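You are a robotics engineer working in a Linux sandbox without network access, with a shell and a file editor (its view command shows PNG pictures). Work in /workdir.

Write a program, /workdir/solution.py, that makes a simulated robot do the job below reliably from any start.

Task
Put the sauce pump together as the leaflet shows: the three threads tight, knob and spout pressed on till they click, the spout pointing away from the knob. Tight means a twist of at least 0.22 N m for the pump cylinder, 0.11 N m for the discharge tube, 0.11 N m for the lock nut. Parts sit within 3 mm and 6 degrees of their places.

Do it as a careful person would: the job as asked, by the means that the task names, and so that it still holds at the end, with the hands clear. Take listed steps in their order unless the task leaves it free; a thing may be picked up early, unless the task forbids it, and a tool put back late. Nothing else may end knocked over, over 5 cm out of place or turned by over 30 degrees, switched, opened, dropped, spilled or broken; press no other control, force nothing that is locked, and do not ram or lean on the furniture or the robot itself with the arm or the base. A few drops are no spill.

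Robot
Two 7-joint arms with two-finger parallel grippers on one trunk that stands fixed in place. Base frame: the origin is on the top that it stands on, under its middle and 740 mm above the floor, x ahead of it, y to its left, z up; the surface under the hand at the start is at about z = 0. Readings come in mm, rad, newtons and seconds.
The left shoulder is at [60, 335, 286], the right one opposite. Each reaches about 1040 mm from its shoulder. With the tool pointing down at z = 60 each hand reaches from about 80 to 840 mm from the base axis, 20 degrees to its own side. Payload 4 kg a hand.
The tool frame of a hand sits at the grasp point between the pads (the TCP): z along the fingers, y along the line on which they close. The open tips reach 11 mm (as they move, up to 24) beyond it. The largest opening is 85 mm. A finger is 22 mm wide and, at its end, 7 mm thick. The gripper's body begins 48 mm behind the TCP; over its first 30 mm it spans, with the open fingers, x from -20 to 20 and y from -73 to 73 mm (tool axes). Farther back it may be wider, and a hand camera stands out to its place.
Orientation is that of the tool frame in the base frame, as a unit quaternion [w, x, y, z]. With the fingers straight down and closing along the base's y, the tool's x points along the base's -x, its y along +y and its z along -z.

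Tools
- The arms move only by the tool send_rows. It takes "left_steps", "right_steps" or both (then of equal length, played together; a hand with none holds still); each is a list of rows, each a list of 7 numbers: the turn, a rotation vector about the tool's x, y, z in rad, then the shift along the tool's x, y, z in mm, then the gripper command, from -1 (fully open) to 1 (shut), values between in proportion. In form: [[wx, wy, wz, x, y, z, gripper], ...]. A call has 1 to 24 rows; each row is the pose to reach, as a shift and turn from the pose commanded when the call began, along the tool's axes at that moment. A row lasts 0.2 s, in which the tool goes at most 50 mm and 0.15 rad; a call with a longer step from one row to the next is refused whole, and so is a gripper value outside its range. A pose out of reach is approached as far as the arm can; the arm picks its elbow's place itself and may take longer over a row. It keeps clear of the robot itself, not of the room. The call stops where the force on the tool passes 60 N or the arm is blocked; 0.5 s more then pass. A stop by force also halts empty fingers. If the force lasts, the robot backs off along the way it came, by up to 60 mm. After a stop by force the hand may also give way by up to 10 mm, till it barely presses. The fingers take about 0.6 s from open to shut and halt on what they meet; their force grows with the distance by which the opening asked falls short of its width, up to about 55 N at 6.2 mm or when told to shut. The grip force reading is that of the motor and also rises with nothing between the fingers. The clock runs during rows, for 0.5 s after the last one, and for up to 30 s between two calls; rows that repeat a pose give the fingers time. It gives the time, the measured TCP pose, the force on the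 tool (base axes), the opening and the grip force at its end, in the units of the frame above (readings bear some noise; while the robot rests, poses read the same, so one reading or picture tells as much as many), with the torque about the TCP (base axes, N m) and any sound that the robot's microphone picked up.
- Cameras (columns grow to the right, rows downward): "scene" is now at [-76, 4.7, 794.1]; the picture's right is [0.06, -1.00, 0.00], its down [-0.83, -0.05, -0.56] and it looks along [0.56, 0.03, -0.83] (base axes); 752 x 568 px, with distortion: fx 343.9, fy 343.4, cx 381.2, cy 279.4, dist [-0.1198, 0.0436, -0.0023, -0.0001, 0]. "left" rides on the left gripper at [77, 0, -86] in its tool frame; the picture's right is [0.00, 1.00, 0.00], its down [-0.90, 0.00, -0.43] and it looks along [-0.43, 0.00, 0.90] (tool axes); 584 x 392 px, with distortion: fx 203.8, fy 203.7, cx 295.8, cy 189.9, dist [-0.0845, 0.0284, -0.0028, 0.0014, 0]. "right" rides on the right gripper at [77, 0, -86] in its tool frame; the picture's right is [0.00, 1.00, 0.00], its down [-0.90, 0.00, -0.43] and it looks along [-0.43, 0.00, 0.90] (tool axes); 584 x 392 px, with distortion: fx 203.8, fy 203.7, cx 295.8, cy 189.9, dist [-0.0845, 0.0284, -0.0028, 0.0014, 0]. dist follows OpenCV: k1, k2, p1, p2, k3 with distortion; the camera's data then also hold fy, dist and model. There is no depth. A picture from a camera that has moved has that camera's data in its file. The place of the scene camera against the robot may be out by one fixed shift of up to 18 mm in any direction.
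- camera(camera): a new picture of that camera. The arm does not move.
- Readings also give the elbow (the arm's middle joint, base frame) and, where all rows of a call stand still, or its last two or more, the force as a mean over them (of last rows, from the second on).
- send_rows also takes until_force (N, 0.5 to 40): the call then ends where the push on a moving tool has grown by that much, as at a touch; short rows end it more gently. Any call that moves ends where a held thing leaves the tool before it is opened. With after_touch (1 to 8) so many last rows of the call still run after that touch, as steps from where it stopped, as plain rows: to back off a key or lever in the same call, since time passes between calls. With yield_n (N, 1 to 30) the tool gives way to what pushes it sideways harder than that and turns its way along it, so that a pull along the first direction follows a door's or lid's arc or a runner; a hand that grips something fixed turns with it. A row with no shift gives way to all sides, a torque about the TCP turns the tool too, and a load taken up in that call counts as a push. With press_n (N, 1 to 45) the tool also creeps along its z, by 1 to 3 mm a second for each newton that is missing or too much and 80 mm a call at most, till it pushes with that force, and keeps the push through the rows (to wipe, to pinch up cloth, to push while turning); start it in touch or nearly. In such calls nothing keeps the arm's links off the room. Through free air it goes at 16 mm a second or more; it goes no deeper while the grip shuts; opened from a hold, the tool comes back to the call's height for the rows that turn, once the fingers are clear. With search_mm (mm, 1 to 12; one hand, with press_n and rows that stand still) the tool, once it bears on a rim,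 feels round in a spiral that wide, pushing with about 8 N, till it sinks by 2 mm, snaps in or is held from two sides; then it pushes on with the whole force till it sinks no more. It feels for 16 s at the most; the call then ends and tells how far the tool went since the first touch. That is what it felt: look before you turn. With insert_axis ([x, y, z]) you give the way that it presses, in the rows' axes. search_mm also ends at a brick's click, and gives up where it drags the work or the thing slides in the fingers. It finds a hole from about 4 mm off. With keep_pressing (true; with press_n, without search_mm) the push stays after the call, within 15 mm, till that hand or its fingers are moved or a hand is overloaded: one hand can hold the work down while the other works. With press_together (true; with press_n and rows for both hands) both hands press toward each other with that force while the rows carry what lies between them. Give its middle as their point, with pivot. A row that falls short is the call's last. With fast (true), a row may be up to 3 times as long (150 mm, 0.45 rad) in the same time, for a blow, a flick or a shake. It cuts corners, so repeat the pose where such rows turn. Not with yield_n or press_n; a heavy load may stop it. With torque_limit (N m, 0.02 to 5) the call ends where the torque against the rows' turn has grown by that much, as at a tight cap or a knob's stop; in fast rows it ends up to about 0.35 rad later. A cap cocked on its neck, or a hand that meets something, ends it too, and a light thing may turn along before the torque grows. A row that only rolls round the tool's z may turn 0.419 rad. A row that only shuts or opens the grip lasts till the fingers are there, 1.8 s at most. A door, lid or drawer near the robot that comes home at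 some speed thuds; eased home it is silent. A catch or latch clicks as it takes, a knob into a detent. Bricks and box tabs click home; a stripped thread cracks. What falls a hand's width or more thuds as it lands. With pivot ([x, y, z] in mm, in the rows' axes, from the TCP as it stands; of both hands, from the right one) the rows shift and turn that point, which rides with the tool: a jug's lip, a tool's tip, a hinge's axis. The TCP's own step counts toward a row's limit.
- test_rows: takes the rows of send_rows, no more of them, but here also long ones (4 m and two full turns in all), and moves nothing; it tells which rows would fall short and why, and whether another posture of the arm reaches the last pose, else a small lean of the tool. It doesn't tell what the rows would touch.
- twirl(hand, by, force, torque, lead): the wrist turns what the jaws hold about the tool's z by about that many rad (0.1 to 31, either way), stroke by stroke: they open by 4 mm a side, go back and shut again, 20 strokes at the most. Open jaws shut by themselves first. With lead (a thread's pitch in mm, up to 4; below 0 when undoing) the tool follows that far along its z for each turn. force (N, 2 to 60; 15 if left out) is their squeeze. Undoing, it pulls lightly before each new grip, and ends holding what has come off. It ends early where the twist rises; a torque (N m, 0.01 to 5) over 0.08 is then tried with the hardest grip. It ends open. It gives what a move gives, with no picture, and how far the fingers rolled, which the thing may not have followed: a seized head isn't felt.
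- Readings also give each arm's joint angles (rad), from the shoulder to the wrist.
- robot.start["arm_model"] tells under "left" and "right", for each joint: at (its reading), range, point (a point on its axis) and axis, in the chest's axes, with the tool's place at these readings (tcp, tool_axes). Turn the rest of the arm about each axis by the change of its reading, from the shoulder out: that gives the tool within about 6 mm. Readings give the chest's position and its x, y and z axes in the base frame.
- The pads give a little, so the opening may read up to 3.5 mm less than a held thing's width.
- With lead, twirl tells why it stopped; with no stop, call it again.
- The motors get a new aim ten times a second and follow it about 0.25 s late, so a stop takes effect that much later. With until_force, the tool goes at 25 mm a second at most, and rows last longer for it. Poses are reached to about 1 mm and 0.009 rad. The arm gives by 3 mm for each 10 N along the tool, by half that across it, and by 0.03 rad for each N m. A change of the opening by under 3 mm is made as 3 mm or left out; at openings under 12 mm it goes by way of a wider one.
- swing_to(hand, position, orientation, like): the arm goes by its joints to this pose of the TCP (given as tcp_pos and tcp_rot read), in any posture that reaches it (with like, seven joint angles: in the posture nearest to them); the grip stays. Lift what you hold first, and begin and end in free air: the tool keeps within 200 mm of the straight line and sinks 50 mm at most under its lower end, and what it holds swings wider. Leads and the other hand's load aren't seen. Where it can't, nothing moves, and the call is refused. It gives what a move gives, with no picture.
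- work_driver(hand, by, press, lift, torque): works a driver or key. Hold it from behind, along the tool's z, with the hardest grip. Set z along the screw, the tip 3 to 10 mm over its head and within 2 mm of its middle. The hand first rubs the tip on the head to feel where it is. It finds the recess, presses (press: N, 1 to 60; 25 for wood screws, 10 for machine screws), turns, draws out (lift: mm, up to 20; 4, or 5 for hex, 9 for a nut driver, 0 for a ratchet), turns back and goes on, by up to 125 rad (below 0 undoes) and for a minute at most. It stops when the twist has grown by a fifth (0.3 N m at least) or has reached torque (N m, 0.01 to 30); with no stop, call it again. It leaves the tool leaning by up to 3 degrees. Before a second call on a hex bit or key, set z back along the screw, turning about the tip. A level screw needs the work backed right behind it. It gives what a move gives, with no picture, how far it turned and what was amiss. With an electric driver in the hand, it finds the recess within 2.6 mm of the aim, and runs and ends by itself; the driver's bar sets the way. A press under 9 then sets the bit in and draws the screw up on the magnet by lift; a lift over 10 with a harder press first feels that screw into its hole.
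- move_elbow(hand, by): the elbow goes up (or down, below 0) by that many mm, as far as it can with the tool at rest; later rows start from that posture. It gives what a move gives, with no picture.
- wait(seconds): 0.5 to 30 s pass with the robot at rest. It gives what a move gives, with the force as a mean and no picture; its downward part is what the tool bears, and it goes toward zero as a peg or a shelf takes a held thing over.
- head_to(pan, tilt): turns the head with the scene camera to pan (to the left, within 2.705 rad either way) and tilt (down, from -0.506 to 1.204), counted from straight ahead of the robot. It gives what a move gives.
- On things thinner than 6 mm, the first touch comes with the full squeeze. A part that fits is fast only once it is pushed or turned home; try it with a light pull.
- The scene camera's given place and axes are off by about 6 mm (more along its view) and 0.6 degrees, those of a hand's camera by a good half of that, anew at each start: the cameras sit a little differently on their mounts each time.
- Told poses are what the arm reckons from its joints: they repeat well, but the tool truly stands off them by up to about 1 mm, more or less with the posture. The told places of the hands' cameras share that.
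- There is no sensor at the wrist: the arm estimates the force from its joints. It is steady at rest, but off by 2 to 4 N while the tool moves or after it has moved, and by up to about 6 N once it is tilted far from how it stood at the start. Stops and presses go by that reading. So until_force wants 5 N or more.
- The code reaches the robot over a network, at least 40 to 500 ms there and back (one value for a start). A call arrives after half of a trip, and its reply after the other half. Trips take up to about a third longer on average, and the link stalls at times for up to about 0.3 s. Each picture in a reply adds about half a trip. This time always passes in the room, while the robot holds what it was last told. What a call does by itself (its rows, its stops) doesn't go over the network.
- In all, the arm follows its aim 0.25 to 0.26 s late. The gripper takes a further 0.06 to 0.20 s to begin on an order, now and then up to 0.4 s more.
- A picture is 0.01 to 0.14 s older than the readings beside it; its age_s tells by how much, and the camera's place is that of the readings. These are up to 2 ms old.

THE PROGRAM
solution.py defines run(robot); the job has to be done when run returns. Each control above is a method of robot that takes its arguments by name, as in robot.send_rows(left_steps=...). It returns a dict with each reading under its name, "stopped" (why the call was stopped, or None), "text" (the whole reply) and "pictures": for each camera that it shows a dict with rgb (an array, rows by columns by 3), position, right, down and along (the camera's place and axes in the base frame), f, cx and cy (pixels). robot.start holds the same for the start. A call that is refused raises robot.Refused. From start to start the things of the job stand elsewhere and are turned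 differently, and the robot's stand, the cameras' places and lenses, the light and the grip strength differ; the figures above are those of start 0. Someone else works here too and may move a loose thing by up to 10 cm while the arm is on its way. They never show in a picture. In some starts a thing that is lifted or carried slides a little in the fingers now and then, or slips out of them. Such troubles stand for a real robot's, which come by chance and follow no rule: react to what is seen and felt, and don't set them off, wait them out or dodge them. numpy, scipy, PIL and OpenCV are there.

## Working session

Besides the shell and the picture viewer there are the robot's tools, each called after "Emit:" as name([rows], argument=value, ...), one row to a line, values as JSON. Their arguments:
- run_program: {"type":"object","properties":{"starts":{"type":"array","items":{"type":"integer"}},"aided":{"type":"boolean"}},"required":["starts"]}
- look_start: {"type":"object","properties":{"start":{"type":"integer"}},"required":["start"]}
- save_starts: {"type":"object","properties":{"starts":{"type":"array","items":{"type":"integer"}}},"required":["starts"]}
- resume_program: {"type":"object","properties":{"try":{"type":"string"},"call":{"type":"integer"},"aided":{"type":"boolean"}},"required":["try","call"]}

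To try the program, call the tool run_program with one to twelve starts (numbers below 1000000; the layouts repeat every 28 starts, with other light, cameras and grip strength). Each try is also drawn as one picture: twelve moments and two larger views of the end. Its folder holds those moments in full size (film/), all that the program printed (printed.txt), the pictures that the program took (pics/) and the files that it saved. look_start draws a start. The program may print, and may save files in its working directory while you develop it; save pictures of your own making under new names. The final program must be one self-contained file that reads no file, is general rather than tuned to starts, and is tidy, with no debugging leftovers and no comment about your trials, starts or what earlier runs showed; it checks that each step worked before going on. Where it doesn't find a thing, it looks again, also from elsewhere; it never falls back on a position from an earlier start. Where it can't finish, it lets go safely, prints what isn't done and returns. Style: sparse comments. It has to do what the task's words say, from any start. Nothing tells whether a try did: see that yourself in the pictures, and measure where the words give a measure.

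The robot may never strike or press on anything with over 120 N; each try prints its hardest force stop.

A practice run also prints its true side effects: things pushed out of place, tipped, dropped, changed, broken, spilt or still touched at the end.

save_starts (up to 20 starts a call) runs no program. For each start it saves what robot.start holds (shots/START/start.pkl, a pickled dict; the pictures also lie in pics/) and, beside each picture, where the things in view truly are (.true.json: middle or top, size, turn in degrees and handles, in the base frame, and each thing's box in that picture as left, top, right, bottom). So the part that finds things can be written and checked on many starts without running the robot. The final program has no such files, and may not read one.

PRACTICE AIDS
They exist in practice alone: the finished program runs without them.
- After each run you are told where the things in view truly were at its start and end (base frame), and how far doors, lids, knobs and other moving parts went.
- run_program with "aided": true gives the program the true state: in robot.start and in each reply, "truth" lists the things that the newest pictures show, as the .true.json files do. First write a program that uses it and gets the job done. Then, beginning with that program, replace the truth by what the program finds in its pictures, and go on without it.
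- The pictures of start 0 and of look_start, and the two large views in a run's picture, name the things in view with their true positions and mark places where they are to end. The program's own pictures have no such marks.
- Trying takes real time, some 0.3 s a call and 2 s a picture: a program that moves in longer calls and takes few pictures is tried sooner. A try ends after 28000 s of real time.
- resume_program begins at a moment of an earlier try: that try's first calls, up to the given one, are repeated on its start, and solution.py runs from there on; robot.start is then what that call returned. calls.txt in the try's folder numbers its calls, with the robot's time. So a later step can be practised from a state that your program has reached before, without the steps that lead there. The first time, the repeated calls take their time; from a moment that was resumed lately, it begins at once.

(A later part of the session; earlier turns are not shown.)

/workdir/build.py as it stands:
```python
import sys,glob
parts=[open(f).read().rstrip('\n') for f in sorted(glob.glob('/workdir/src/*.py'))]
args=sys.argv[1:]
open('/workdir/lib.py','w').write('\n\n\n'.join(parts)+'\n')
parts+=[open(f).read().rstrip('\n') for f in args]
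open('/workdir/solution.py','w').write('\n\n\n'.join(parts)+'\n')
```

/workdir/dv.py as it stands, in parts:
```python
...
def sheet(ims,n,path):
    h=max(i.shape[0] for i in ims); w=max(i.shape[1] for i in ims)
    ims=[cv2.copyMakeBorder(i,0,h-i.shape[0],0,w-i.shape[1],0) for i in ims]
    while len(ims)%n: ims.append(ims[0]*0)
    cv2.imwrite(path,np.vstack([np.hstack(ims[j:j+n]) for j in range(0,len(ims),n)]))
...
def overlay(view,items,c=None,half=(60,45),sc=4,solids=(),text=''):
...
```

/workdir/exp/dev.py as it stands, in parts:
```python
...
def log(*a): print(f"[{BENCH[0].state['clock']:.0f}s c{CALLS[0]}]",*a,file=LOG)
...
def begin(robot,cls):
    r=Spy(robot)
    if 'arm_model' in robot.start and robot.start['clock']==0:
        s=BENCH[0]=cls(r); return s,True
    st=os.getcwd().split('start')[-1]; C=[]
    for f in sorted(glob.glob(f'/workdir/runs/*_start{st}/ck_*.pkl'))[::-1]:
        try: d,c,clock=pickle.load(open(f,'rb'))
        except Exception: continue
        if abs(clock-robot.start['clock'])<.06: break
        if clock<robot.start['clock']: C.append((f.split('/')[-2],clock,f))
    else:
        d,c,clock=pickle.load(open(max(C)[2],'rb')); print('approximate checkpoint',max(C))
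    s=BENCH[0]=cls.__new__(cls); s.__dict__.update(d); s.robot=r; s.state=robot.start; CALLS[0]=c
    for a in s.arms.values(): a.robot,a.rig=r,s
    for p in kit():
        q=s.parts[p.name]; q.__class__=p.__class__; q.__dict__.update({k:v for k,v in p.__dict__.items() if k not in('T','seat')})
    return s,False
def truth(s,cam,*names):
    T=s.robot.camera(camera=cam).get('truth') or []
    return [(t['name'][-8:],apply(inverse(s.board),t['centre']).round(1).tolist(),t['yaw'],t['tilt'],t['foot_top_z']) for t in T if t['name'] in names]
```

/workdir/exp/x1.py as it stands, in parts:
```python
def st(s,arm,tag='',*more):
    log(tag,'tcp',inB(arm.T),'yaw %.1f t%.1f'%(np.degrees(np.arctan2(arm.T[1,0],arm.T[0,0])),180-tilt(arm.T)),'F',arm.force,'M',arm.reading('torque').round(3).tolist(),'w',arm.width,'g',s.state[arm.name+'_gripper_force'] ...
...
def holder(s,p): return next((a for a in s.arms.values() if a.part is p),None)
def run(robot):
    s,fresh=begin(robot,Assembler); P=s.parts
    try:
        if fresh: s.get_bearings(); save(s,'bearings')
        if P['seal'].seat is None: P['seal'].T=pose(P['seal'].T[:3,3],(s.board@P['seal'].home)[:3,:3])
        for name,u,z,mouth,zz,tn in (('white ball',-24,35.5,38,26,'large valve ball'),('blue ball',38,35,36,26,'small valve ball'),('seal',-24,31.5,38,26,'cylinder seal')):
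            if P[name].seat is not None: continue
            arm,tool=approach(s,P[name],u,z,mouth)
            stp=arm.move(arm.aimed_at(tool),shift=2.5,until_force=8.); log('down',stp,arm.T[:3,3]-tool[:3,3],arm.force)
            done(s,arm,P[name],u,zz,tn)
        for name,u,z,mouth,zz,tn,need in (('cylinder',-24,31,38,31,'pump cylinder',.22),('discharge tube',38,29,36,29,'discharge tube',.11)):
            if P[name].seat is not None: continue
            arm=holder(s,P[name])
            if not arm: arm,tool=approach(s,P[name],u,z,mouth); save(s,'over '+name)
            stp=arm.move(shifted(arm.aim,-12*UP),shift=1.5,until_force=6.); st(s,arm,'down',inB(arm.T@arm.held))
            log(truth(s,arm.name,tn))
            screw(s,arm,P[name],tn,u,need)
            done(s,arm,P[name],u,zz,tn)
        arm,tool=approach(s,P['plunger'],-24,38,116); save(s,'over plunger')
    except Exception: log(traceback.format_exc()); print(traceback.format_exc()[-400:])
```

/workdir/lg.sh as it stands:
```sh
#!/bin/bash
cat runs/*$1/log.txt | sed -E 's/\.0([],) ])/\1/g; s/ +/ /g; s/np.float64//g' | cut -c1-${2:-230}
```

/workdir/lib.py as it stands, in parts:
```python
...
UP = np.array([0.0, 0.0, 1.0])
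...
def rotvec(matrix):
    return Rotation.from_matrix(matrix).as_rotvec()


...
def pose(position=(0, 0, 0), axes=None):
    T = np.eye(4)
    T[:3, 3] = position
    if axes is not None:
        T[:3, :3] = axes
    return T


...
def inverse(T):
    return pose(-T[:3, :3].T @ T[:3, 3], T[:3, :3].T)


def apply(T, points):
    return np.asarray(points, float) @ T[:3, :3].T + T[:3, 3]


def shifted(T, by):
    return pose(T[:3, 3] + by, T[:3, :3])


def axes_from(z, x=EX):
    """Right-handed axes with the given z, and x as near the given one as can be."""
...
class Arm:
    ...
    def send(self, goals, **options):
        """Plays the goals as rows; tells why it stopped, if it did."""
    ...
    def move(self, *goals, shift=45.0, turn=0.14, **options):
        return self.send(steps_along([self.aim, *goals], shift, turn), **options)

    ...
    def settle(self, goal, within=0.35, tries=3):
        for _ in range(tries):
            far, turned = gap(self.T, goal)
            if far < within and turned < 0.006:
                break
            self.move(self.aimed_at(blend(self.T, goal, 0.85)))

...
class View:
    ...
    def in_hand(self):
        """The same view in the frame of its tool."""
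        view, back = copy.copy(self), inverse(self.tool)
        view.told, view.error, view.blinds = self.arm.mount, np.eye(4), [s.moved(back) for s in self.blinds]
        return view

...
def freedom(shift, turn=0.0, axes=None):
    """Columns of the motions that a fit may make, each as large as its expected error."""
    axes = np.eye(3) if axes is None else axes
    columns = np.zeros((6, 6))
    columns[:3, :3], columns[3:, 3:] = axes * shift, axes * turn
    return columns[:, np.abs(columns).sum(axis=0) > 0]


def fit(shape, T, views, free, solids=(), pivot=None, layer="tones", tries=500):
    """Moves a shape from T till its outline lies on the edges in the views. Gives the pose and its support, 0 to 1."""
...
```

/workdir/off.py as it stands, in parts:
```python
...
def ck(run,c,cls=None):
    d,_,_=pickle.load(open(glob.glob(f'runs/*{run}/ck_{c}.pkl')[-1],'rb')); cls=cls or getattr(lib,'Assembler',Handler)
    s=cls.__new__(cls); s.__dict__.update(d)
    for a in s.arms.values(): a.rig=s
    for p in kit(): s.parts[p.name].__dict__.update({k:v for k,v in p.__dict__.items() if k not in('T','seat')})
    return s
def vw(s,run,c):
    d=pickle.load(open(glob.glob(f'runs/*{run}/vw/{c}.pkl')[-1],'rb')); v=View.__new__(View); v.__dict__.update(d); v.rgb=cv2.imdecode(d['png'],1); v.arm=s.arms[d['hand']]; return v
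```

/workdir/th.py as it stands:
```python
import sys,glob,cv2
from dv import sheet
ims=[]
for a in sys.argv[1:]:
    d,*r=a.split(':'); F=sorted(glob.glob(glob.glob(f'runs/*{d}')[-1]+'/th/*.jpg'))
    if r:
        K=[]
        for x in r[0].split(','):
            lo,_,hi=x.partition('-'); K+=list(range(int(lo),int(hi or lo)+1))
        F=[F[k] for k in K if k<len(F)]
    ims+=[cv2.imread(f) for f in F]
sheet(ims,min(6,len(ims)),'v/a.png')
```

```bash
cd /workdir && ./lg.sh 029_start8 260; python3 th.py 029_start8
```

```text
[396s c168] > send_rows {'until_force': 6.0} stopped in row 5 (right hand): the force on the tool changed by as much as was asked; 
[398s c168] down tcp [-23.9 0.4 117.4] yaw -67.8 t0.7 F [-0.6 -0.5 1.9] M [0.17, -0.12, 0.14] w 40.9 g 41.2 [-24.1 1.6 37.8]
[398s c169] [('cylinder', [-24.4, 0, 78.8], -160, 0, [37, 122])]
[398s c169] stroke 0 1.5 tcp [-23.9 0.4 117.4] yaw -67.8 t0.7 F [-0.6 -0.5 1.9] M [0.17, -0.12, 0.14] w 40.9 g 41.2
[401s c170] tcp [-23.9 0.4 116.9] yaw -136.3 t0.7 F [-1.7 -3.8 9.2] M [0.29, 0.46, 0.1] w 40.9 g 40.7 None
[403s c172] opened tcp [-23.5 -0.2 111.7] yaw -136.3 t1.1 F [0.2 1.4 1.3] M [-0.14, 0.08, 0.02] w 50.4 g 0.1 0.08 [('cylinder', [-23.7, 0.8, 78.8], 131, 0, [37, 121]), ('ump body', [0.3, 0.7, 24.8], 135, 0, [12, 38])]
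[416s c178] stroke 1 6.5 tcp [-24.1 0.5 116.6] yaw -141.2 t0.2 F [-1.4 0.4 1.4] M [-0.13, -0.23, -0.07] w 40.9 g 42.2
[427s c179] tcp [-24.3 0. 114.3] yaw -123.4 t0.1 F [-5. -2.7 12.4] M [-0.09, -0.27, 0.1] w 40.9 g 41.7 None
[428s c181] opened tcp [-23.6 0.5 108.3] yaw -123.4 t0.6 F [-0.7 0. 2.5] M [-0.07, -0.2, 0.1] w 50.4 g 0 0 [('cylinder', [-24.4, 0, 76.8], 149, 0, [35, 120]), ('ump body', [-0.4, 0, 24.8], 135, 0, [12, 38])]
[442s c187] stroke 2 6.4 tcp [-24.4 0.6 114.8] yaw -122.4 t0.3 F [-0.7 0.4 0.5] M [-0.18, -0.11, 0] w 40.9 g 41.1
[453s c188] tcp [-24.5 0.4 112.6] yaw -104.6 t0 F [-0.3 -1.8 10.8] M [-0.07, 0.24, 0.24] w 40.9 g 41.7 None
[454s c190] opened tcp [-23.9 0.5 106.3] yaw -104.7 t0.2 F [ 0.6 -0.9 -0.8] M [0.13, 0.07, -0.03] w 50.4 g 0 0.27 [('cylinder', [-24.4, 0, 74.8], 167, 0, [33, 118]), ('ump body', [-0.4, 0, 24.8], 135, 0, [12, 38])]
[458s c194] [('cylinder', [-24.4, 0, 74.8], 167, 0, [33, 118]), ('ump body', [-0.4, 0, 24.8], 135, 0, [12, 38])]
[458s c194] === checkpoint cylinder
[458s c194] plan discharge tube 1.0s right to [-132. 54. 12.] t0 w 23.4 pitch 60 tool tilt 23 -> 60 from [-85.7 82.1 22.9] t 83.3
[468s c199] examine discharge tube 0.2s True [-86.1 83. 23.6] t 83.8 like 0.94 th [1, 2]
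[480s c204] taken discharge tube width 23.5/23.4 now 23.5 grip 33.2
[484s c206] held discharge tube 0.43 d [ 0.09 0.91 -0.43] [0.1 0.1 0.1] end [-71.33 0.65 57.54] th 3
[491s c210] plan discharge tube 0.2s right final w 23.4 pitch 0 tool tilt 0 -> 0 from [-132. 54. 79.5] t 0.0
[500s c215] examine discharge tube 0.2s True [-133.3 53.8 80.2] t 0.1 like 0.92 th [4, 5]
[511s c220] taken discharge tube width 23.5/23.4 now 23.5 grip 41.0
[520s c224] held discharge tube 0.37 d [ 1.91 0.83 -0.46] [ 0.2 0.8 -0. ] end [ 2.95 0.62 99.03] th 6
[520s c224] pump 0.53 [-0.3 -0.1 1.4] [0. 0. 0.5] [7, 8]
[526s c228] settled [0.75 0.4 3.39]
[526s c228] === checkpoint over discharge tube
[526s c229] > send_rows {'until_force': 6.0} stopped in row 4 (right hand): the force on the tool changed by as much as was asked; 
[528s c229] down tcp [ 38.1 -2. 142.9] yaw -66.9 t1.2 F [-1.1 0.5 0.8] M [-0.17, -0.14, 0] w 23.5 g 40.9 [37.5 -0.9 43.8]
[528s c230] [('rge tube', [38.5, -2.1, 105.8], -56, 2, [38, 174])]
[528s c230] stroke 0 1 tcp [ 38.1 -2. 142.9] yaw -66.9 t1.2 F [-1.1 0.5 0.8] M [-0.17, -0.14, 0] w 23.5 g 40.9
[531s c231] tcp [ 36.7 -4.4 142.4] yaw -106.8 t1.2 F [ 0.3 -1.8 12.9] M [-0.22, -0.4, 0.01] w 23.5 g 41.3 None
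[532s c233] opened tcp [ 38.2 -2.1 136. ] yaw -106.8 t1.4 F [-1.2 0.3 0.8] M [0, -0.18, 0] w 32.8 g 0.1 0.01 [('rge tube', [34.3, -3.5, 104.8], -96, 1, [37, 173]), ('ump body', [-0.4, 0, 24.8], 135, 0, [12, 38])]
[545s c238] stroke 1 6.3 tcp [ 37.7 0.4 141.9] yaw -117.5 t0.1 F [ 0.6 -0.1 1.9] M [0.03, 0.01, 0] w 0 g 33.9
[559s c239] tcp [38.2 0.4 62.6] yaw -99.5 t0.3 F [0. 0.4 1.9] M [-0.01, -0.02, -0.04] w 0 g 33.4 None
[561s c241] opened tcp [38. 0.6 56.9] yaw -99.5 t0.4 F [-0.3 -1. 2.4] M [0.13, -0.16, -0.08] w 32.8 g 0 0.04 [('rge tube', [71, -84.2, 24.8], -2, 92, [3, 47]), ('ump body', [-0.4, 0, 24.8], 135, 0, [12, 38])]
[568s c245] stroke 2 1.9 tcp [37.7 0.1 62.6] yaw 9.2 t0.3 F [-0.5 0.9 1. ] M [-0.12, -0.17, -0.08] w 0 g 33.9
[571s c246] tcp [37.8 -2.1 61.9] yaw -82.6 t0.3 F [ 1.2 -0.6 13.4] M [0.02, 0.16, -0.08] w 0 g 31.9 None
[573s c248] opened tcp [38. 0.2 56. ] yaw -82.6 t0.3 F [0.8 0. 0.7] M [-0.05, 0, -0.01] w 32.8 g 0.1 -0.07 [('rge tube', [71, -84.2, 24.8], -2, 92, [3, 47]), ('ump body', [-0.4, 0, 24.8], 135, 0, [12, 38])]
[582s c254] stroke 3 1.6 tcp [37. -0.4 62.4] yaw 3.1 t0.4 F [-1.2 0.8 2.6] M [-0.15, -0.22, 0.07] w 0 g 31.4
[585s c255] tcp [37. -1. 61.8] yaw -71.6 t0.5 F [-3.2 -0.7 14.1] M [-0.22, -0.3, 0] w 0 g 32.1 None
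[587s c257] opened tcp [36.8 0.2 56.9] yaw -71.6 t0.1 F [-0.2 2.1 1.4] M [-0.35, -0.02, 0.05] w 32.8 g 0.2 -0.05 [('rge tube', [71, -84.2, 24.8], -2, 92, [3, 47]), ('ump body', [-0.4, 0, 24.8], 135, 0, [12, 38])]
[596s c263] stroke 4 1.6 tcp [37.8 -0.3 62.6] yaw 2.5 t0.5 F [-0.5 -0.9 2.4] M [0.07, -0.24, 0.08] w 0 g 31.8
[599s c264] tcp [37.5 -1.5 61.9] yaw -72 t0.6 F [ 0.8 -0.7 11.6] M [-0.22, 0.16, -0.02] w 0 g 31.4 None
[600s c266] opened tcp [37.7 -0.3 56. ] yaw -72 t0.4 F [-0.9 -0.3 1.5] M [-0.18, -0.14, 0.07] w 32.8 g 0.1 -0.09 [('rge tube', [71, -84.2, 24.8], -2, 92, [3, 47]), ('ump body', [-0.4, 0, 24.8], 135, 0, [12, 38])]
[610s c272] stroke 5 1.4 tcp [37.7 -0.1 62.4] yaw 2.6 t0.3 F [ 1. -0.1 3.4] M [0.03, 0.05, -0.07] w 0 g 31.9
[612s c273] tcp [38.2 -1.1 62.1] yaw -60.3 t0.2 F [-0.2 -0.3 12.5] M [0.06, -0.06, 0.02] w 0 g 31.7 None
[614s c275] opened tcp [37.5 0.5 56.2] yaw -60.3 t0.2 F [-0.3 1. 0.7] M [-0.19, -0.15, 0.08] w 32.8 g 0.1 -0.06 [('rge tube', [71, -84.2, 24.8], -2, 92, [3, 47]), ('ump body', [-0.4, 0, 24.8], 135, 0, [12, 38])]
[623s c281] stroke 6 1.5 tcp [38.2 -0.2 62.7] yaw 2.9 t0.3 F [-1.3 -1. 2.9] M [0.15, -0.25, 0.04] w 0 g 31.5
[626s c282] tcp [37.9 -1.2 61.8] yaw -66.2 t0.1 F [-0.8 -0.5 12.6] M [-0.13, -0.11, 0.05] w 0 g 31.4 None
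[627s c284] opened tcp [37.7 0.1 55.9] yaw -66.3 t0 F [-0.5 0.3 1.8] M [-0.16, -0.07, -0.01] w 32.8 g 0 0.06 [('rge tube', [71, -84.2, 24.8], -2, 92, [3, 47]), ('ump body', [-0.4, 0, 24.8], 135, 0, [12, 38])]
[636s c290] stroke 7 1.4 tcp [37.2 0. 62.4] yaw 2.5 t0.2 F [-0.1 -0.4 3. ] M [0.08, 0.03, -0.04] w 0 g 32.0
[639s c291] tcp [36.7 -1.1 62.1] yaw -60.5 t0.3 F [-1. 0.1 12.1] M [-0.1, -0.16, 0.11] w 0 g 32 None
[640s c293] opened tcp [37.1 0.3 55.3] yaw -60.8 t0.2 F [0. 1.3 0.4] M [-0.17, -0.03, 0.12] w 32.8 g 0.1 -0.01 [('rge tube', [71, -84.2, 24.8], -2, 92, [3, 47]), ('ump body', [-0.4, 0, 24.8], 135, 0, [12, 38])]
[649s c299] stroke 8 1.4 tcp [37.6 -0.1 63. ] yaw 2.2 t0 F [0.2 0.7 1.3] M [-0.2, 0.08, 0.06] w 0 g 33.5
[652s c300] tcp [37.4 -1.8 62.2] yaw -60.8 t0.5 F [-0.8 0.1 11.6] M [-0.03, -0.09, -0.04] w 0 g 31.9 None
[654s c302] opened tcp [37.5 0.2 55.6] yaw -60.8 t0.1 F [ 0.7 -0.2 0.6] M [0.03, -0.02, -0.03] w 32.8 g 0.2 -0.01 [('rge tube', [71, -84.2, 24.8], -2, 92, [3, 47]), ('ump body', [-0.4, 0, 24.8], 135, 0, [12, 38])]
[659s c305] stroke 9 1.4 tcp [37.3 0.2 62.7] yaw 2.2 t0 F [0.6 0.7 1.8] M [-0.12, 0.03, 0.03] w 0 g 33.7
[662s c306] tcp [38. -1.1 62. ] yaw -60.7 t0.3 F [-1.8 -0.8 11.5] M [-0.02, -0.19, -0.09] w 0 g 31.7 None
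[663s c308] opened tcp [37.2 0.2 55.1] yaw -60.7 t0.3 F [0.5 0.8 1.2] M [-0.13, 0.02, -0.08] w 32.8 g 0.1 -0.01 [('rge tube', [71, -84.2, 24.8], -2, 92, [3, 47]), ('ump body', [-0.4, 0, 24.8], 135, 0, [12, 38])]
[672s c314] stroke 10 1.4 tcp [38.2 0.1 62.3] yaw 1.8 t0.4 F [0. 1.1 2.6] M [-0.24, 0.04, -0.07] w 0 g 31.8
[675s c315] tcp [38.6 -1.8 62.1] yaw -60.7 t0.3 F [-0.3 0.5 12.1] M [-0.17, -0.18, -0.06] w 0 g 31.3 None
[676s c317] opened tcp [37.9 0.4 56. ] yaw -61.1 t0.2 F [-0.3 0.1 1.7] M [-0.03, -0.15, -0.12] w 32.8 g 0 0.06 [('rge tube', [71, -84.2, 24.8], -2, 92, [3, 47]), ('ump body', [-0.4, 0, 24.8], 135, 0, [12, 38])]
[686s c323] stroke 11 1.4 tcp [37.5 0.9 62.4] yaw 1.9 t0.5 F [0.2 2. 1.1] M [-0.21, -0.03, 0.04] w 0 g 31.8
[688s c324] tcp [37.3 -0.9 61.8] yaw -61.1 t0.3 F [ 0. 1.5 11.8] M [-0.21, 0.03, -0.2] w 0 g 32.1 None
[690s c326] opened tcp [37.5 0.3 55.1] yaw -61.2 t0.1 F [0.3 1.7 0.9] M [-0.23, 0.05, -0.05] w 32.8 g 0.1 -0.15 [('rge tube', [71, -84.2, 24.8], -2, 92, [3, 47]), ('ump body', [-0.4, 0, 24.8], 135, 0, [12, 38])]
[699s c332] stroke 12 1.4 tcp [38.3 0.1 62.7] yaw 1.8 t0.4 F [ 0.4 -0.7 1.4] M [0.07, 0.02, -0.1] w 0 g 33.7
[702s c333] tcp [38.7 -2.3 62. ] yaw -61.5 t0.5 F [-1.8 1.2 11.4] M [-0.25, -0.32, -0.06] w 0 g 34.2 None
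[704s c335] opened tcp [37.9 0.1 54.8] yaw -61.5 t0.2 F [0.8 0.3 0.2] M [-0.04, 0.07, 0] w 32.8 g 0.1 -0.06 [('rge tube', [71, -84.2, 24.8], -2, 92, [3, 47]), ('ump body', [-0.4, 0, 24.8], 135, 0, [12, 38])]
[713s c341] stroke 13 1.4 tcp [38. -0.1 62.4] yaw 1.7 t0.3 F [0.6 0.5 2.9] M [-0.13, -0.04, -0.09] w 0 g 31.9
[716s c342] tcp [37.6 -1.6 62. ] yaw -61.3 t0.1 F [-0.9 -0.3 10.4] M [0, -0.15, 0.04] w 0 g 31.7 None
[717s c344] opened tcp [37.5 0. 55.7] yaw -61.3 t0.2 F [1.1 0.7 1. ] M [-0.05, 0.04, -0.07] w 32.8 g 0.1 0.11 [('rge tube', [71, -84.2, 24.8], -2, 92, [3, 47]), ('ump body', [-0.4, 0, 24.8], 135, 0, [12, 38])]
[721s c348] [('rge tube', [71, -84.2, 24.8], -2, 92, [3, 47]), ('ump body', [-0.4, 0, 24.8], 135, 0, [12, 38])]
[721s c348] === checkpoint discharge tube
[721s c348] plan plunger 0.1s right final w 7.8 pitch 0 tool tilt 0 -> 0 from [-270. 93.3 96.8] t 0.1
[734s c354] examine plunger 0.1s True [-269.6 93. 96.4] t 0.3 like 1.35 th [10, 11]
[745s c360] taken plunger width 8.1/7.8 now 8.1 grip 41.6
[755s c364] held plunger 0.56 d [0.26 0.62 0.12] [0.4 0.2 0. ] end [ 1.19 0.14 164.64] th 12
[755s c364] pump 0.51 [-0. -0.3 0.5] [ 0. 0. -0.4] [13, 14]
[760s c368] settled [ 0.23 0.24 -0.35]
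[760s c368] === checkpoint over plunger
```

```bash
cd /workdir && python3 th.py 029_start8:3-8,12-14
```

```text
(no output)
```

View /workdir/v/a.png

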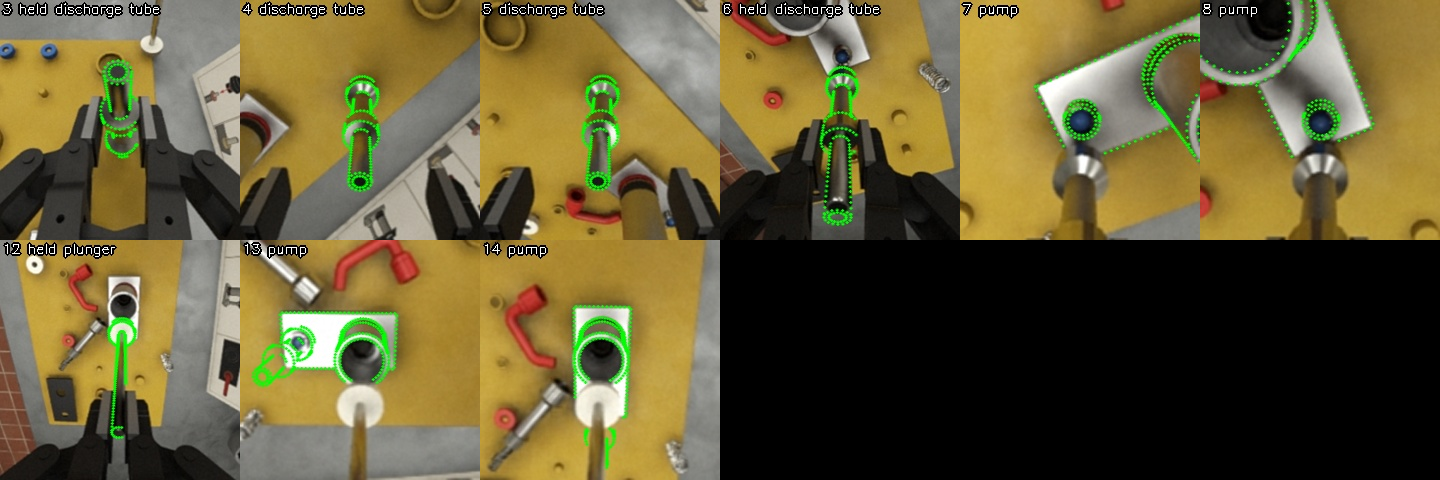

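```bash
cd /workdir && python3 - <<'E'
s=open('exp/x1.py').read()
open('exp/x2.py','w').write(s[:s.index('def run(')]+'''def run(robot):
    s,fresh=begin(robot,Assembler); P=s.parts; p=P['discharge tube']; arm=holder(s,p)
    try:
        arm.move(shifted(arm.T,12*UP)); base=arm.aim
        def tr(): return truth(s,arm.name,'discharge tube','pump body')
        log(tr())
        for off in ((0,2),(2.5,2),(0,-1),(-2,3)):
            T=shifted(base,s.board[:3,:3]@np.r_[off,0]); arm.aim=arm.T; arm.move(T); arm.settle(T); log('off',off,tr())
            arm.move(shifted(arm.aim,-20*UP),shift=2,until_force=6.); st(s,arm,'down',tr())
            arm.send([arm.aim]*2,press_n=10.,search_mm=4.); st(s,arm,'searched',{k:v for k,v in s.state.items() if 'went' in k or 'search' in k},tr())
            arm.aim=arm.T; arm.move(shifted(arm.T,14*UP),shift=4,until_force=6.); st(s,arm,'up',tr())
    except Exception: log(traceback.format_exc()); print(traceback.format_exc()[-400:])
''')
E
python3 build.py exp/dev.py exp/x2.py
```

```text
(no output)
```

Emit:
resume_program(try="029_start8", call=228, aided=true)

```text
start 8: the program ran to its end; ended at 526 s after 0 calls; force stops 0; side effects: sp tube is still touched; picture: runs/030_start8/film.png
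truly, at the start (base frame, mm): large valve ball middle [386.0, 27.0, 20.0], turned 72.0 degrees; cylinder seal middle [651.0, -28.0, 23.0], turned 135.0 degrees; plunger middle [610.0, -267.0, 96.0], turned 67.0 degrees; bridge plate middle [435.0, 230.0, 24.0], turned 135.0 degrees; guide bush middle [642.0, 41.0, 20.0], turned -141.0 degrees; gauging collar middle [752.0, -108.0, 22.0], turned 135.0 degrees; gauging collar middle [706.0, -154.0, 22.0], turned 135.0 degrees; return spring middle [358.0, -1.0, 37.0], turned 37.0 degrees; spring washer middle [516.0, 106.0, 24.0], turned 135.0 degrees; pump cylinder middle [772.0, -51.0, 33.0], turned -140.0 degrees; discharge tube middle [487.0, -130.0, 23.0], turned -84.0 degrees; lock nut middle [385.0, 156.0, 18.0], turned -30.0 degrees; pump knob middle [274.0, 277.0, 16.0], turned -16.0 degrees; pump spout middle [553.0, 14.0, 21.0], turned 164.0 degrees; sauce pump leaflet middle [318.0, -220.0, 133.0], turned 140.0 degrees; pump body middle [484.0, -10.0, 25.0], turned 135.0 degrees
truly, at the end (base frame, mm): large valve ball middle [502.0, -27.0, 34.0], turned 71.0 degrees; cylinder seal middle [502.0, -27.0, 29.0], turned 120.0 degrees; plunger middle [610.0, -267.0, 96.0], turned 67.0 degrees; bridge plate middle [435.0, 230.0, 24.0], turned 135.0 degrees; guide bush middle [642.0, 41.0, 20.0], turned -141.0 degrees; gauging collar middle [752.0, -108.0, 22.0], turned 135.0 degrees; gauging collar middle [706.0, -154.0, 22.0], turned 135.0 degrees; return spring middle [358.0, -1.0, 37.0], turned 37.0 degrees; spring washer middle [516.0, 106.0, 24.0], turned 135.0 degrees; pump cylinder middle [501.0, -27.0, 75.0], turned 168.0 degrees; discharge tube middle [457.0, 16.0, 100.0], turned -56.0 degrees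; lock nut middle [385.0, 156.0, 18.0], turned -30.0 degrees; pump knob middle [274.0, 277.0, 16.0], turned -16.0 degrees; pump spout middle [553.0, 14.0, 21.0], turned 164.0 degrees; pump body middle [484.0, -10.0, 25.0], turned 136.0 degrees; pump drying board middle [516.0, 22.0, 13.0], turned 135.0 degrees
approximate checkpoint ('029_start8', 458.0, '/workdir/runs/029_start8/ck_194.pkl')
Traceback (most recent call last):
  File "solution.py", line 1784, in run
    arm.move(shifted(arm.T,12*UP)); base=arm.aim
    ^^^^^^^^
AttributeError: 'NoneType' object has no attribute 'move'
```

```bash
cd /workdir && ./lg.sh 030_start8 420 | sed "s/, ('ump body/ B/; s/('rge tube', //"
```

```text
[526s c194] Traceback (most recent call last):
 File "solution.py", line 1784, in run
 arm.move(shifted(arm.T,12*UP)); base=arm.aim
 ^^^^^^^^
AttributeError: 'NoneType' object has no attribute 'move'
```

```bash
cd /workdir && sed -i "s/if abs(clock-robot.start\['clock'\])<.06: break/if abs(clock-robot.start['clock'])<.8: break/" exp/dev.py && python3 build.py exp/dev.py exp/x2.py
```

```text
(no output)
```

Emit:
resume_program(try="029_start8", call=228, aided=true)

```text
start 8: the program ran to its end; ended at 619 s after 46 calls; force stops 0; side effects: sp tube is still touched; picture: runs/031_start8/film.png
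truly, at the start (base frame, mm): large valve ball middle [386.0, 27.0, 20.0], turned 72.0 degrees; cylinder seal middle [651.0, -28.0, 23.0], turned 135.0 degrees; plunger middle [610.0, -267.0, 96.0], turned 67.0 degrees; bridge plate middle [435.0, 230.0, 24.0], turned 135.0 degrees; guide bush middle [642.0, 41.0, 20.0], turned -141.0 degrees; gauging collar middle [752.0, -108.0, 22.0], turned 135.0 degrees; gauging collar middle [706.0, -154.0, 22.0], turned 135.0 degrees; return spring middle [358.0, -1.0, 37.0], turned 37.0 degrees; spring washer middle [516.0, 106.0, 24.0], turned 135.0 degrees; pump cylinder middle [772.0, -51.0, 33.0], turned -140.0 degrees; discharge tube middle [487.0, -130.0, 23.0], turned -84.0 degrees; lock nut middle [385.0, 156.0, 18.0], turned -30.0 degrees; pump knob middle [274.0, 277.0, 16.0], turned -16.0 degrees; pump spout middle [553.0, 14.0, 21.0], turned 164.0 degrees; sauce pump leaflet middle [318.0, -220.0, 133.0], turned 140.0 degrees; pump body middle [484.0, -10.0, 25.0], turned 135.0 degrees
truly, at the end (base frame, mm): large valve ball middle [496.0, 0.0, 40.0], turned 75.0 degrees; cylinder seal middle [495.0, 2.0, 35.0], turned 129.0 degrees; plunger middle [610.0, -267.0, 96.0], turned 67.0 degrees; bridge plate middle [435.0, 230.0, 24.0], turned 135.0 degrees; guide bush middle [642.0, 41.0, 20.0], turned -141.0 degrees; gauging collar middle [752.0, -108.0, 22.0], turned 135.0 degrees; gauging collar middle [706.0, -154.0, 22.0], turned 135.0 degrees; return spring middle [358.0, -1.0, 37.0], turned 37.0 degrees; spring washer middle [516.0, 106.0, 24.0], turned 135.0 degrees; pump cylinder middle [498.0, -5.0, 81.0], turned 177.0 degrees; discharge tube middle [449.0, 27.0, 114.0], turned -54.0 degrees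; lock nut middle [385.0, 156.0, 18.0], turned -30.0 degrees; pump knob middle [274.0, 277.0, 16.0], turned -16.0 degrees; pump spout middle [554.0, 20.0, 21.0], turned 151.0 degrees; pump body middle [475.0, 16.0, 35.0], turned 145.0 degrees; pump drying board middle [516.0, 21.0, 13.0], turned 135.0 degrees
```

```bash
cd /workdir && ./lg.sh 031_start8 420 | sed "s/, ('ump body/ B/; s/('rge tube', //"
```

```text
[527s c230] [[38.5, 0.7, 111.8], -56, 6, [43, 181]) B', [10.2, -2.1, 24.8], 137, 0, [12, 38])]
[533s c235] off (0, 2) [[38.5, 3.5, 111.8], -55, 6, [43, 180]) B', [10.2, -2.1, 24.8], 137, 0, [12, 38])]
[533s c236] > send_rows {'until_force': 6.0} stopped in row 6 (right hand): the force on the tool changed by as much as was asked; 
[536s c237] down tcp [ 37.3 3.5 137.9] yaw -66.5 t0.8 F [-0.9 0.2 2.8] M [-0.03, -0.24, 0.1] w 23.5 g 40.4 [[38.5, 3.5, 104.8], -55, 6, [36, 174]) B', [10.2, -2.1, 24.8], 137, 0, [12, 38])]
[536s c238] > send_rows {'press_n': 10, 'search_mm': 4.0} the right tool went since the first touch: [-8.7, 5.4, -6.4]
[554s c239] searched tcp [ 47.2 5. 131.3] yaw -65.9 t0.4 F [0.6 0.6 8.8] M [0.09, 0.06, 0.17] w 23.5 g 41 {'the right tool went since the first touch': [-8.7, 5.4, -6.4]} [[47.7, 4.2, 99.8], -53, 0, [32, 167]) B', [9.5, 1.4, 24.8], 139, 0, [12, 38])]
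[554s c240] > send_rows {'until_force': 6.0} stopped in row 4 (right hand): the force on the tool changed by as much as was asked; 
[556s c241] up tcp [ 48.9 6.9 131.9] yaw -65.2 t0.2 F [-1.4 2.8 -0.7] M [-0.1, -0.02, 0.07] w 23.5 g 40.9 [[49.8, 6.4, 99.8], -53, 0, [33, 168]) B', [12.4, 2.9, 24.8], 141, 0, [12, 39])]
[562s c246] off (2.5, 2) [[42.1, 2.8, 113.8], -54, 6, [45, 182]) B', [11.6, -0.7, 24.8], 138, 0, [12, 38])]
[562s c247] > send_rows {'until_force': 6.0} stopped in row 9 (right hand): the force on the tool changed by as much as was asked; 
[565s c248] down tcp [ 40.9 2.7 132.2] yaw -66.5 t1.1 F [0.7 0.5 2.4] M [-0.04, 0.05, 0.19] w 23.5 g 41.1 [[42.8, 2.1, 100.8], -54, 6, [32, 169]) B', [11.6, -0.7, 24.8], 138, 0, [12, 38])]
[565s c249] > send_rows {'press_n': 10, 'search_mm': 4.0} the right tool went since the first touch: [-8, 4.1, -2]
[584s c250] searched tcp [ 49.6 5.4 130.1] yaw -66.4 t1 F [4.7 1.2 8.8] M [0.02, 0.21, 0.06] w 23.5 g 40.6 {'the right tool went since the first touch': [-8, 4.1, -2]} [[51.2, 5, 99.8], -55, 0, [32, 167]) B', [17.3, -12, 24.8], 162, 0, [12, 38])]
[584s c251] > send_rows {'until_force': 6.0} stopped in row 4 (right hand): the force on the tool changed by as much as was asked; 
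[586s c252] up tcp [ 51.8 9.2 130.6] yaw -66.2 t1.2 F [-4.3 1.1 0.7] M [-0.13, -0.08, -0.08] w 23.5 g 40.5 [[53.4, 8.5, 99.8], -54, 0, [32, 168]) B', [20.1, -7.8, 24.8], 162, 0, [12, 39])]
[592s c257] off (0, -1) [[41.3, -0.7, 114.8], -54, 9, [45, 184]) B', [16.6, -12.7, 34.8], 149, 9, [12, 59])]
[592s c258] > send_rows {'until_force': 6.0} stopped in row 6 (right hand): the force on the tool changed by as much as was asked; 
[594s c259] down tcp [ 42.2 -1.7 141.5] yaw -66.3 t0.8 F [-1.8 1.2 0.1] M [0.05, -0.17, 0.08] w 23.5 g 40.6 [[44.9, -2.8, 110.8], -55, 7, [42, 180]) B', [17.3, -13.4, 32.8], 148, 7, [12, 53])]
[594s c260] > send_rows {'press_n': 10, 'search_mm': 4.0} the right tool went since the first touch: [-1.4, -0.5, -7.6] | stopped in row 2 (right hand): it sank and bears again, or is held from two sides; 
[598s c261] searched tcp [ 46.6 -1.4 130.4] yaw -66.5 t0.6 F [0.1 0.4 1.1] M [0.05, -0.01, 0.13] w 23.5 g 40.4 {'the right tool went since the first touch': [-1.4, -0.5, -7.6]} [[48.4, -2.1, 99.8], -55, 0, [32, 167]) B', [10.9, -11.3, 24.8], 149, 0, [12, 38])]
[598s c262] > send_rows {'until_force': 6.0} stopped in row 3 (right hand): the force on the tool changed by as much as was asked; 
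[600s c263] up tcp [ 47.5 -0.8 130.7] yaw -66.5 t0.4 F [-1.6 1.3 0.3] M [-0.09, -0.06, 0.11] w 23.5 g 40.7 [[49.1, -1.4, 99.8], -55, 0, [32, 167]) B', [12.3, -11.3, 24.8], 149, 0, [12, 38])]
[606s c268] off (-2, 3) [[39.9, 2.1, 115.8], -55, 11, [47, 186]) B', [15.9, -9.2, 36.8], 145, 11, [12, 61])]
[606s c269] > send_rows {'until_force': 6.0} stopped in row 5 (right hand): the force on the tool changed by as much as was asked; 
[608s c270] down tcp [ 39. 2.6 145. ] yaw -66.7 t0.5 F [ 0.1 0.4 -5.5] M [0.15, 0.26, 0.11] w 23.5 g 41.3 [[42.1, 1.4, 113.8], -55, 9, [45, 183]) B', [16.6, -8.5, 34.8], 145, 9, [12, 58])]
[608s c271] > send_rows {'press_n': 10, 'search_mm': 4.0} the right tool went since the first touch: [-5.2, 7, -12.8] | stopped in row 2 (right hand): it sank and bears again, or is held from two sides; 
[616s c272] searched tcp [ 49.1 0.3 131. ] yaw -66.5 t3.8 F [-1.4 0.5 -4.5] M [0.02, -0.07, 0.07] w 23.5 g 41.1 {'the right tool went since the first touch': [-5.2, 7, -12.8]} [[49.1, 0, 99.8], -55, 0, [32, 167]) B', [11.6, -7.8, 24.8], 146, 0, [12, 38])]
[618s c274] up tcp [ 49.7 0.3 144.8] yaw -66.5 t3.6 F [ 0.7 0.6 -8.8] M [-0.12, 0.16, -0.15] w 23.5 g 40.3 [[51.2, -0.7, 113.8], -54, 9, [44, 183]) B', [25.1, -11.3, 34.8], 145, 9, [12, 57])]
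```

```bash
cd /workdir && cat off.py | head -40; cat dv.py; ls runs/029_start8/vw | sort -n | tr '\n' ' '
```

```text
"""offline access to checkpoints and saved views"""
import lib,sys,pickle,glob
from dv import *
sys.modules['solmod']=lib
np.set_printoptions(suppress=True,precision=2,linewidth=200)
def ck(run,c,cls=None):
    d,_,_=pickle.load(open(glob.glob(f'runs/*{run}/ck_{c}.pkl')[-1],'rb')); cls=cls or getattr(lib,'Assembler',Handler)
    s=cls.__new__(cls); s.__dict__.update(d)
    for a in s.arms.values(): a.rig=s
    for p in kit(): s.parts[p.name].__dict__.update({k:v for k,v in p.__dict__.items() if k not in('T','seat')})
    return s
def vw(s,run,c):
    d=pickle.load(open(glob.glob(f'runs/*{run}/vw/{c}.pkl')[-1],'rb')); v=View.__new__(View); v.__dict__.update(d); v.rgb=cv2.imdecode(d['png'],1); v.arm=s.arms[d['hand']]; return v
from lib import *
import pickle
def proj(p,P):
    d=np.asarray(P,float)-p['position']; x=d@p['right']; y=d@p['down']; z=np.maximum(d@p['along'],1e-3)
    x=x/z;y=y/z;k1,k2,p1,p2,k3=p['dist'];r=x*x+y*y;s=1+r*(k1+k2*r)
    return np.stack([p['f']*(x*s+2*p1*x*y+p2*(r+2*x*x))+p['cx'],p['fy']*(y*s+p1*(r+2*y*y)+2*p2*x*y)+p['cy']],-1)
def rect(p,o,a,b,ar,br,sc,grid=20):
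    A,B=np.meshgrid(np.arange(ar[0],ar[1],1/sc),np.arange(br[0],br[1],1/sc))
    uv=proj(p,o+A[...,None]*a+B[...,None]*b).astype(np.float32)
    im=cv2.remap(p['rgb'][...,::-1].copy(),uv[...,0],uv[...,1],cv2.INTER_CUBIC)
    if grid:
        ov=im.copy()
        for t in range(-1000,1000,grid):
            if ar[0]<t<ar[1]:
                x=int((t-ar[0])*sc); cv2.line(ov,(x,0),(x,9999),(0,255,0),1); cv2.putText(im,str(t),(x-8,12),0,.35,(0,255,255)); cv2.putText(ov,str(t),(x-8,12),0,.35,(0,255,255))
            if br[0]<t<br[1]:
                y=int((t-br[0])*sc); cv2.line(ov,(0,y),(9999,y),(0,255,0),1); cv2.putText(im,str(t),(0,y+4),0,.35,(0,255,255)); cv2.putText(ov,str(t),(0,y+4),0,.35,(0,255,255))
        im=cv2.addWeighted(im,.75,ov,.25,0)
    return im
def sheet(ims,n,path):
    h=max(i.shape[0] for i in ims); w=max(i.shape[1] for i in ims)
    ims=[cv2.copyMakeBorder(i,0,h-i.shape[0],0,w-i.shape[1],0) for i in ims]
    while len(ims)%n: ims.append(ims[0]*0)
    cv2.imwrite(path,np.vstack([np.hstack(ims[j:j+n]) for j in range(0,len(ims),n)]))
class FakeArm:
    def __init__(s,name,mount): s.name=name; s.mount=mount; s.correction=np.eye(4); s.width=85
def load(path):
    D=pickle.load(open(path,'rb')); A={h:FakeArm(h,D['mount'][h]) for h in HANDS}; V=[]
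    for s in D['shots']:
        A[s['hand']].width=s['width']; v=View(s['p'],A[s['hand']]); v.tag=s.get('tag','survey'); V.append(v)
    return D,A,V
def overlay(view,items,c=None,half=(60,45),sc=4,solids=(),text=''):
    if c is None: x0,y0=0,0; im=view.rgb[...,::-1]
    else:
        x,y=np.clip(np.int32(view.project(np.array(c,float))),0,[583,391]); x0,y0=x-half[0],y-half[1]
        im=cv2.copyMakeBorder(view.rgb[...,::-1],300,300,300,300,0)[y0+300:y0+300+2*half[1],x0+300:x0+300+2*half[0]]
    im=cv2.resize(im,None,fx=sc,fy=sc,interpolation=cv2.INTER_CUBIC)
    for k,(shape,T) in enumerate(items):
        p,_,_=shape.edges(apply(inverse(T),view.eye)); p=apply(T,p)
        if not len(p): continue
        for uv in view.project(p[view.sees(p,solids)]):
            cv2.circle(im,tuple(np.int32(((uv-(x0,y0)+.5)*sc-.5)*8)),9,((0,255,0),(255,0,255),(255,255,0))[k%3],-1,cv2.LINE_AA,3)
    cv2.putText(im,text,(2,13),0,.45,(255,255,255),1)
    return im
def plane(view,T,ar,br,sc,grid=10):
    P=view.place; p=dict(position=P[:3,3],right=P[:3,0],down=P[:3,1],along=P[:3,2],f=view.focal[0],fy=view.focal[1],cx=view.centre[0],cy=view.centre[1],dist=view.dist,rgb=view.rgb)
    return rect(p,T[:3,3],T[:3,0],T[:3,1],ar,br,sc,grid)
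193.pkl 197.pkl 199.pkl 206.pkl 213.pkl 215.pkl 222.pkl 224.pkl 347.pkl 352.pkl 354.pkl 362.pkl 364.pkl 
```

```bash
cd /workdir && cat > t1.py <<'E'
from off import *
import time
ims=[]
for c,vs,name,nom in ((228,(222,224),'discharge tube',(0,0,98.9)),(368,(362,364),'plunger',(0,0,164.2))):
    s=ck('029_start8',c); arm=s.arms['right']; p=s.parts[name]; V=[vw(s,'029_start8',k).in_hand() for k in vs]
    h0=pose(nom,axes_from(-UP,arm.held[:3,0])); pivot=apply(inverse(h0),(0,0,17))
    for dz in (0,3,6,9):
        t=time.time(); T,sup=fit(p.shape,shifted(h0,dz*UP),V,freedom((1.2,.8,1.5),(.01,.03,.01)),pivot=pivot)
        T,sup2=fit(p.shape,T,V,freedom((1.2,.8,1.5),(.01,.03,.01)),pivot=pivot)
        print(name,dz,T[:3,3],np.degrees(rotvec(T[:3,:3]@h0[:3,:3].T)),round(sup,3),round(sup2,3),round(time.time()-t,2))
        if dz==(6 if c==228 else 0): ims.append(overlay(V[1],[(p.shape,T)],apply(T,p.middle)+(0,0,-25),(55,95),4)); ims.append(overlay(V[1],[],apply(T,p.middle)+(0,0,-25),(55,95),4))
sheet(ims,4,'v/a.png')
E
python3 t1.py
```

```text
discharge tube 0 [  1.7    0.62 100.85] [ 0.2 -1.   0. ] 0.553 0.553 0.05
discharge tube 3 [  1.68   0.62 100.9 ] [ 0.2  -0.98  0.  ] 0.549 0.553 0.04
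discharge tube 6 [  0.89   0.55 102.89] [ 0.22 -0.62  0.  ] 0.525 0.528 0.04
discharge tube 9 [  0.86   0.55 102.97] [ 0.22 -0.6   0.  ] 0.52 0.529 0.04
plunger 0 [  1.08   0.07 165.08] [ 0.4   0.42 -0.  ] 0.562 0.559 0.04
plunger 3 [  0.7    0.06 166.12] [ 0.37  0.57 -0.  ] 0.561 0.56 0.03
plunger 6 [ -0.79  -0.06 169.75] [ 0.43 -0.45  0.  ] 0.562 0.564 0.03
plunger 9 [ -1.14  -0.08 170.7 ] [ 0.41 -0.21  0.  ] 0.56 0.561 0.03
```

View /workdir/v/a.png

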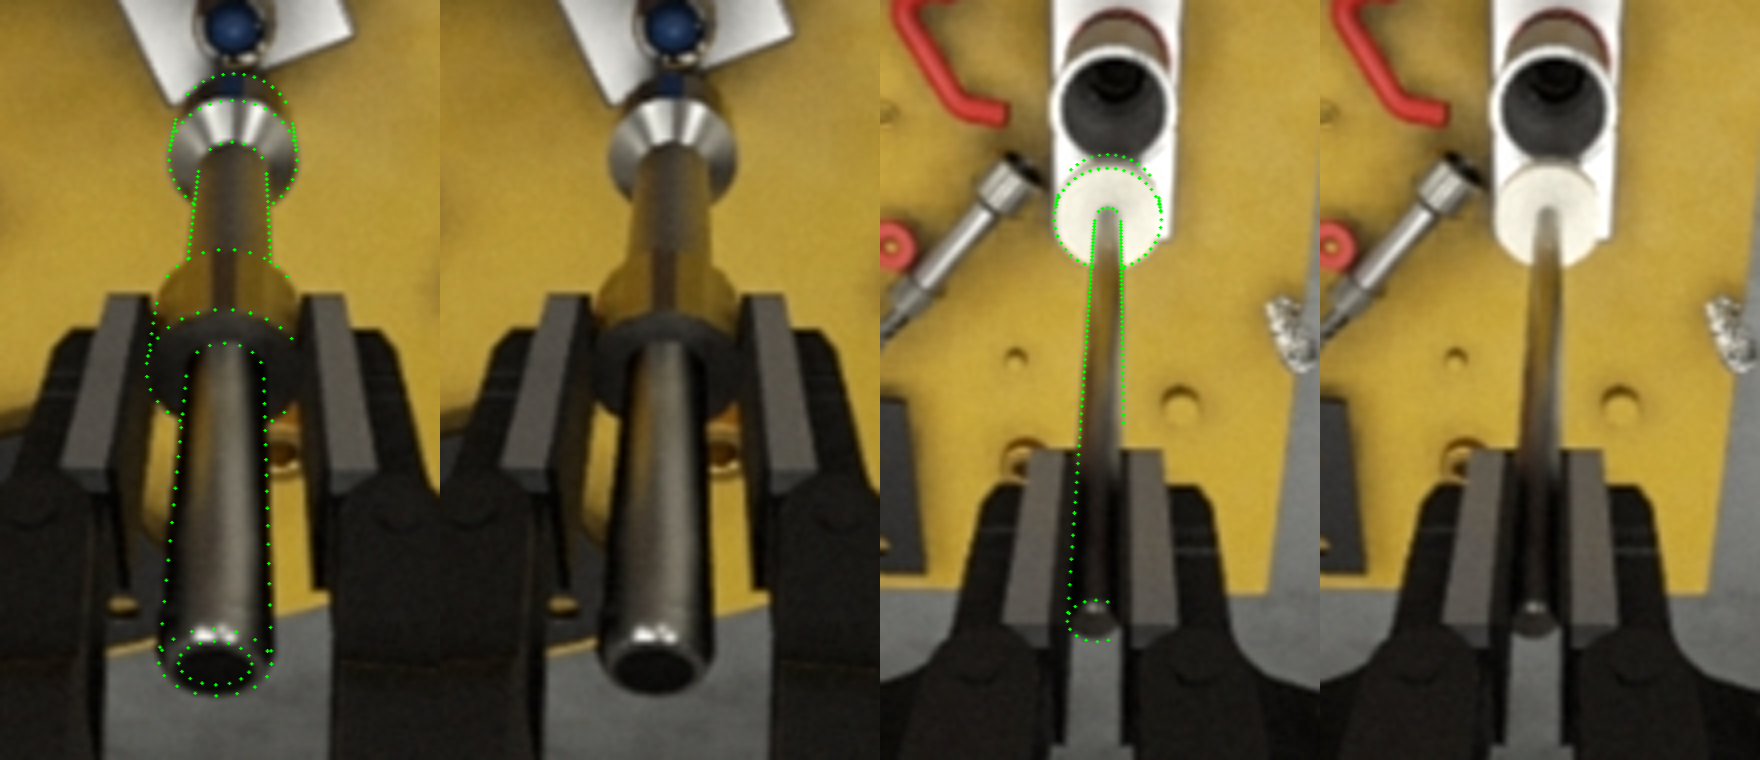

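```bash
cd /workdir && cat > t1.py <<'E'
from off import *
import time
for c,vs,name,nom in ((228,(222,224),'discharge tube',(0,0,98.9)),(368,(362,364),'plunger',(0,0,164.2))):
    s=ck('029_start8',c); arm=s.arms['right']; p=s.parts[name]; V=[vw(s,'029_start8',k).in_hand() for k in vs]
    h0=pose(nom,axes_from(-UP,arm.held[:3,0])); pivot=apply(inverse(h0),(0,0,17))
    for fx in (0.5,0.25,0.1):
      for dz in (0,5,10):
        t=time.time(); T,sup=fit(p.shape,shifted(h0,dz*UP),V,freedom((fx,.8,3),(.01,.03,.01)),pivot=pivot-dz*-UP)
        print(name,fx,dz,T[:3,3],np.degrees(rotvec(T[:3,:3]@h0[:3,:3].T)),round(sup,3),round(time.time()-t,2))
E
python3 t1.py
```

```text
discharge tube 0.5 0 [  0.67   0.54 103.62] [ 0.2  -0.24  0.  ] 0.518 0.03
discharge tube 0.5 5 [  0.67   0.53 103.73] [ 0.2  -0.18  0.  ] 0.513 0.02
discharge tube 0.5 10 [  0.69   0.54 103.81] [ 0.19 -0.11  0.  ] 0.512 0.02
discharge tube 0.25 0 [  0.54   0.54 104.18] [ 0.16  0.08 -0.  ] 0.498 0.02
discharge tube 0.25 5 [  0.56   0.53 104.23] [ 0.18  0.13 -0.  ] 0.497 0.02
discharge tube 0.25 10 [  0.6    0.53 104.27] [ 0.18  0.16 -0.  ] 0.496 0.02
discharge tube 0.1 0 [  0.45   0.52 104.48] [ 0.18  0.26 -0.  ] 0.481 0.02
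discharge tube 0.1 5 [  0.51   0.53 104.5 ] [ 0.16  0.29 -0.  ] 0.482 0.02
discharge tube 0.1 10 [  0.54   0.52 104.5 ] [ 0.18  0.3  -0.  ] 0.482 0.02
plunger 0.5 0 [  0.94   0.14 165.41] [ 0.34  0.37 -0.  ] 0.564 0.02
plunger 0.5 5 [ -0.89   0.   170.04] [ 0.37 -0.36  0.  ] 0.564 0.02
plunger 0.5 10 [ -1.    -0.02 170.36] [ 0.38 -0.34  0.  ] 0.561 0.02
plunger 0.25 0 [  0.92   0.14 165.48] [ 0.34  0.36 -0.  ] 0.564 0.02
plunger 0.25 5 [ -0.9    0.01 170.11] [ 0.37 -0.35  0.  ] 0.565 0.02
plunger 0.25 10 [ -0.99  -0.02 170.3 ] [ 0.38 -0.35  0.  ] 0.56 0.02
plunger 0.1 0 [  0.93   0.14 165.43] [ 0.34  0.36 -0.  ] 0.562 0.02
plunger 0.1 5 [ -0.9    0.02 170.11] [ 0.36 -0.34  0.  ] 0.563 0.02
plunger 0.1 10 [ -0.97  -0.02 170.26] [ 0.38 -0.35  0.  ] 0.562 0.02
```

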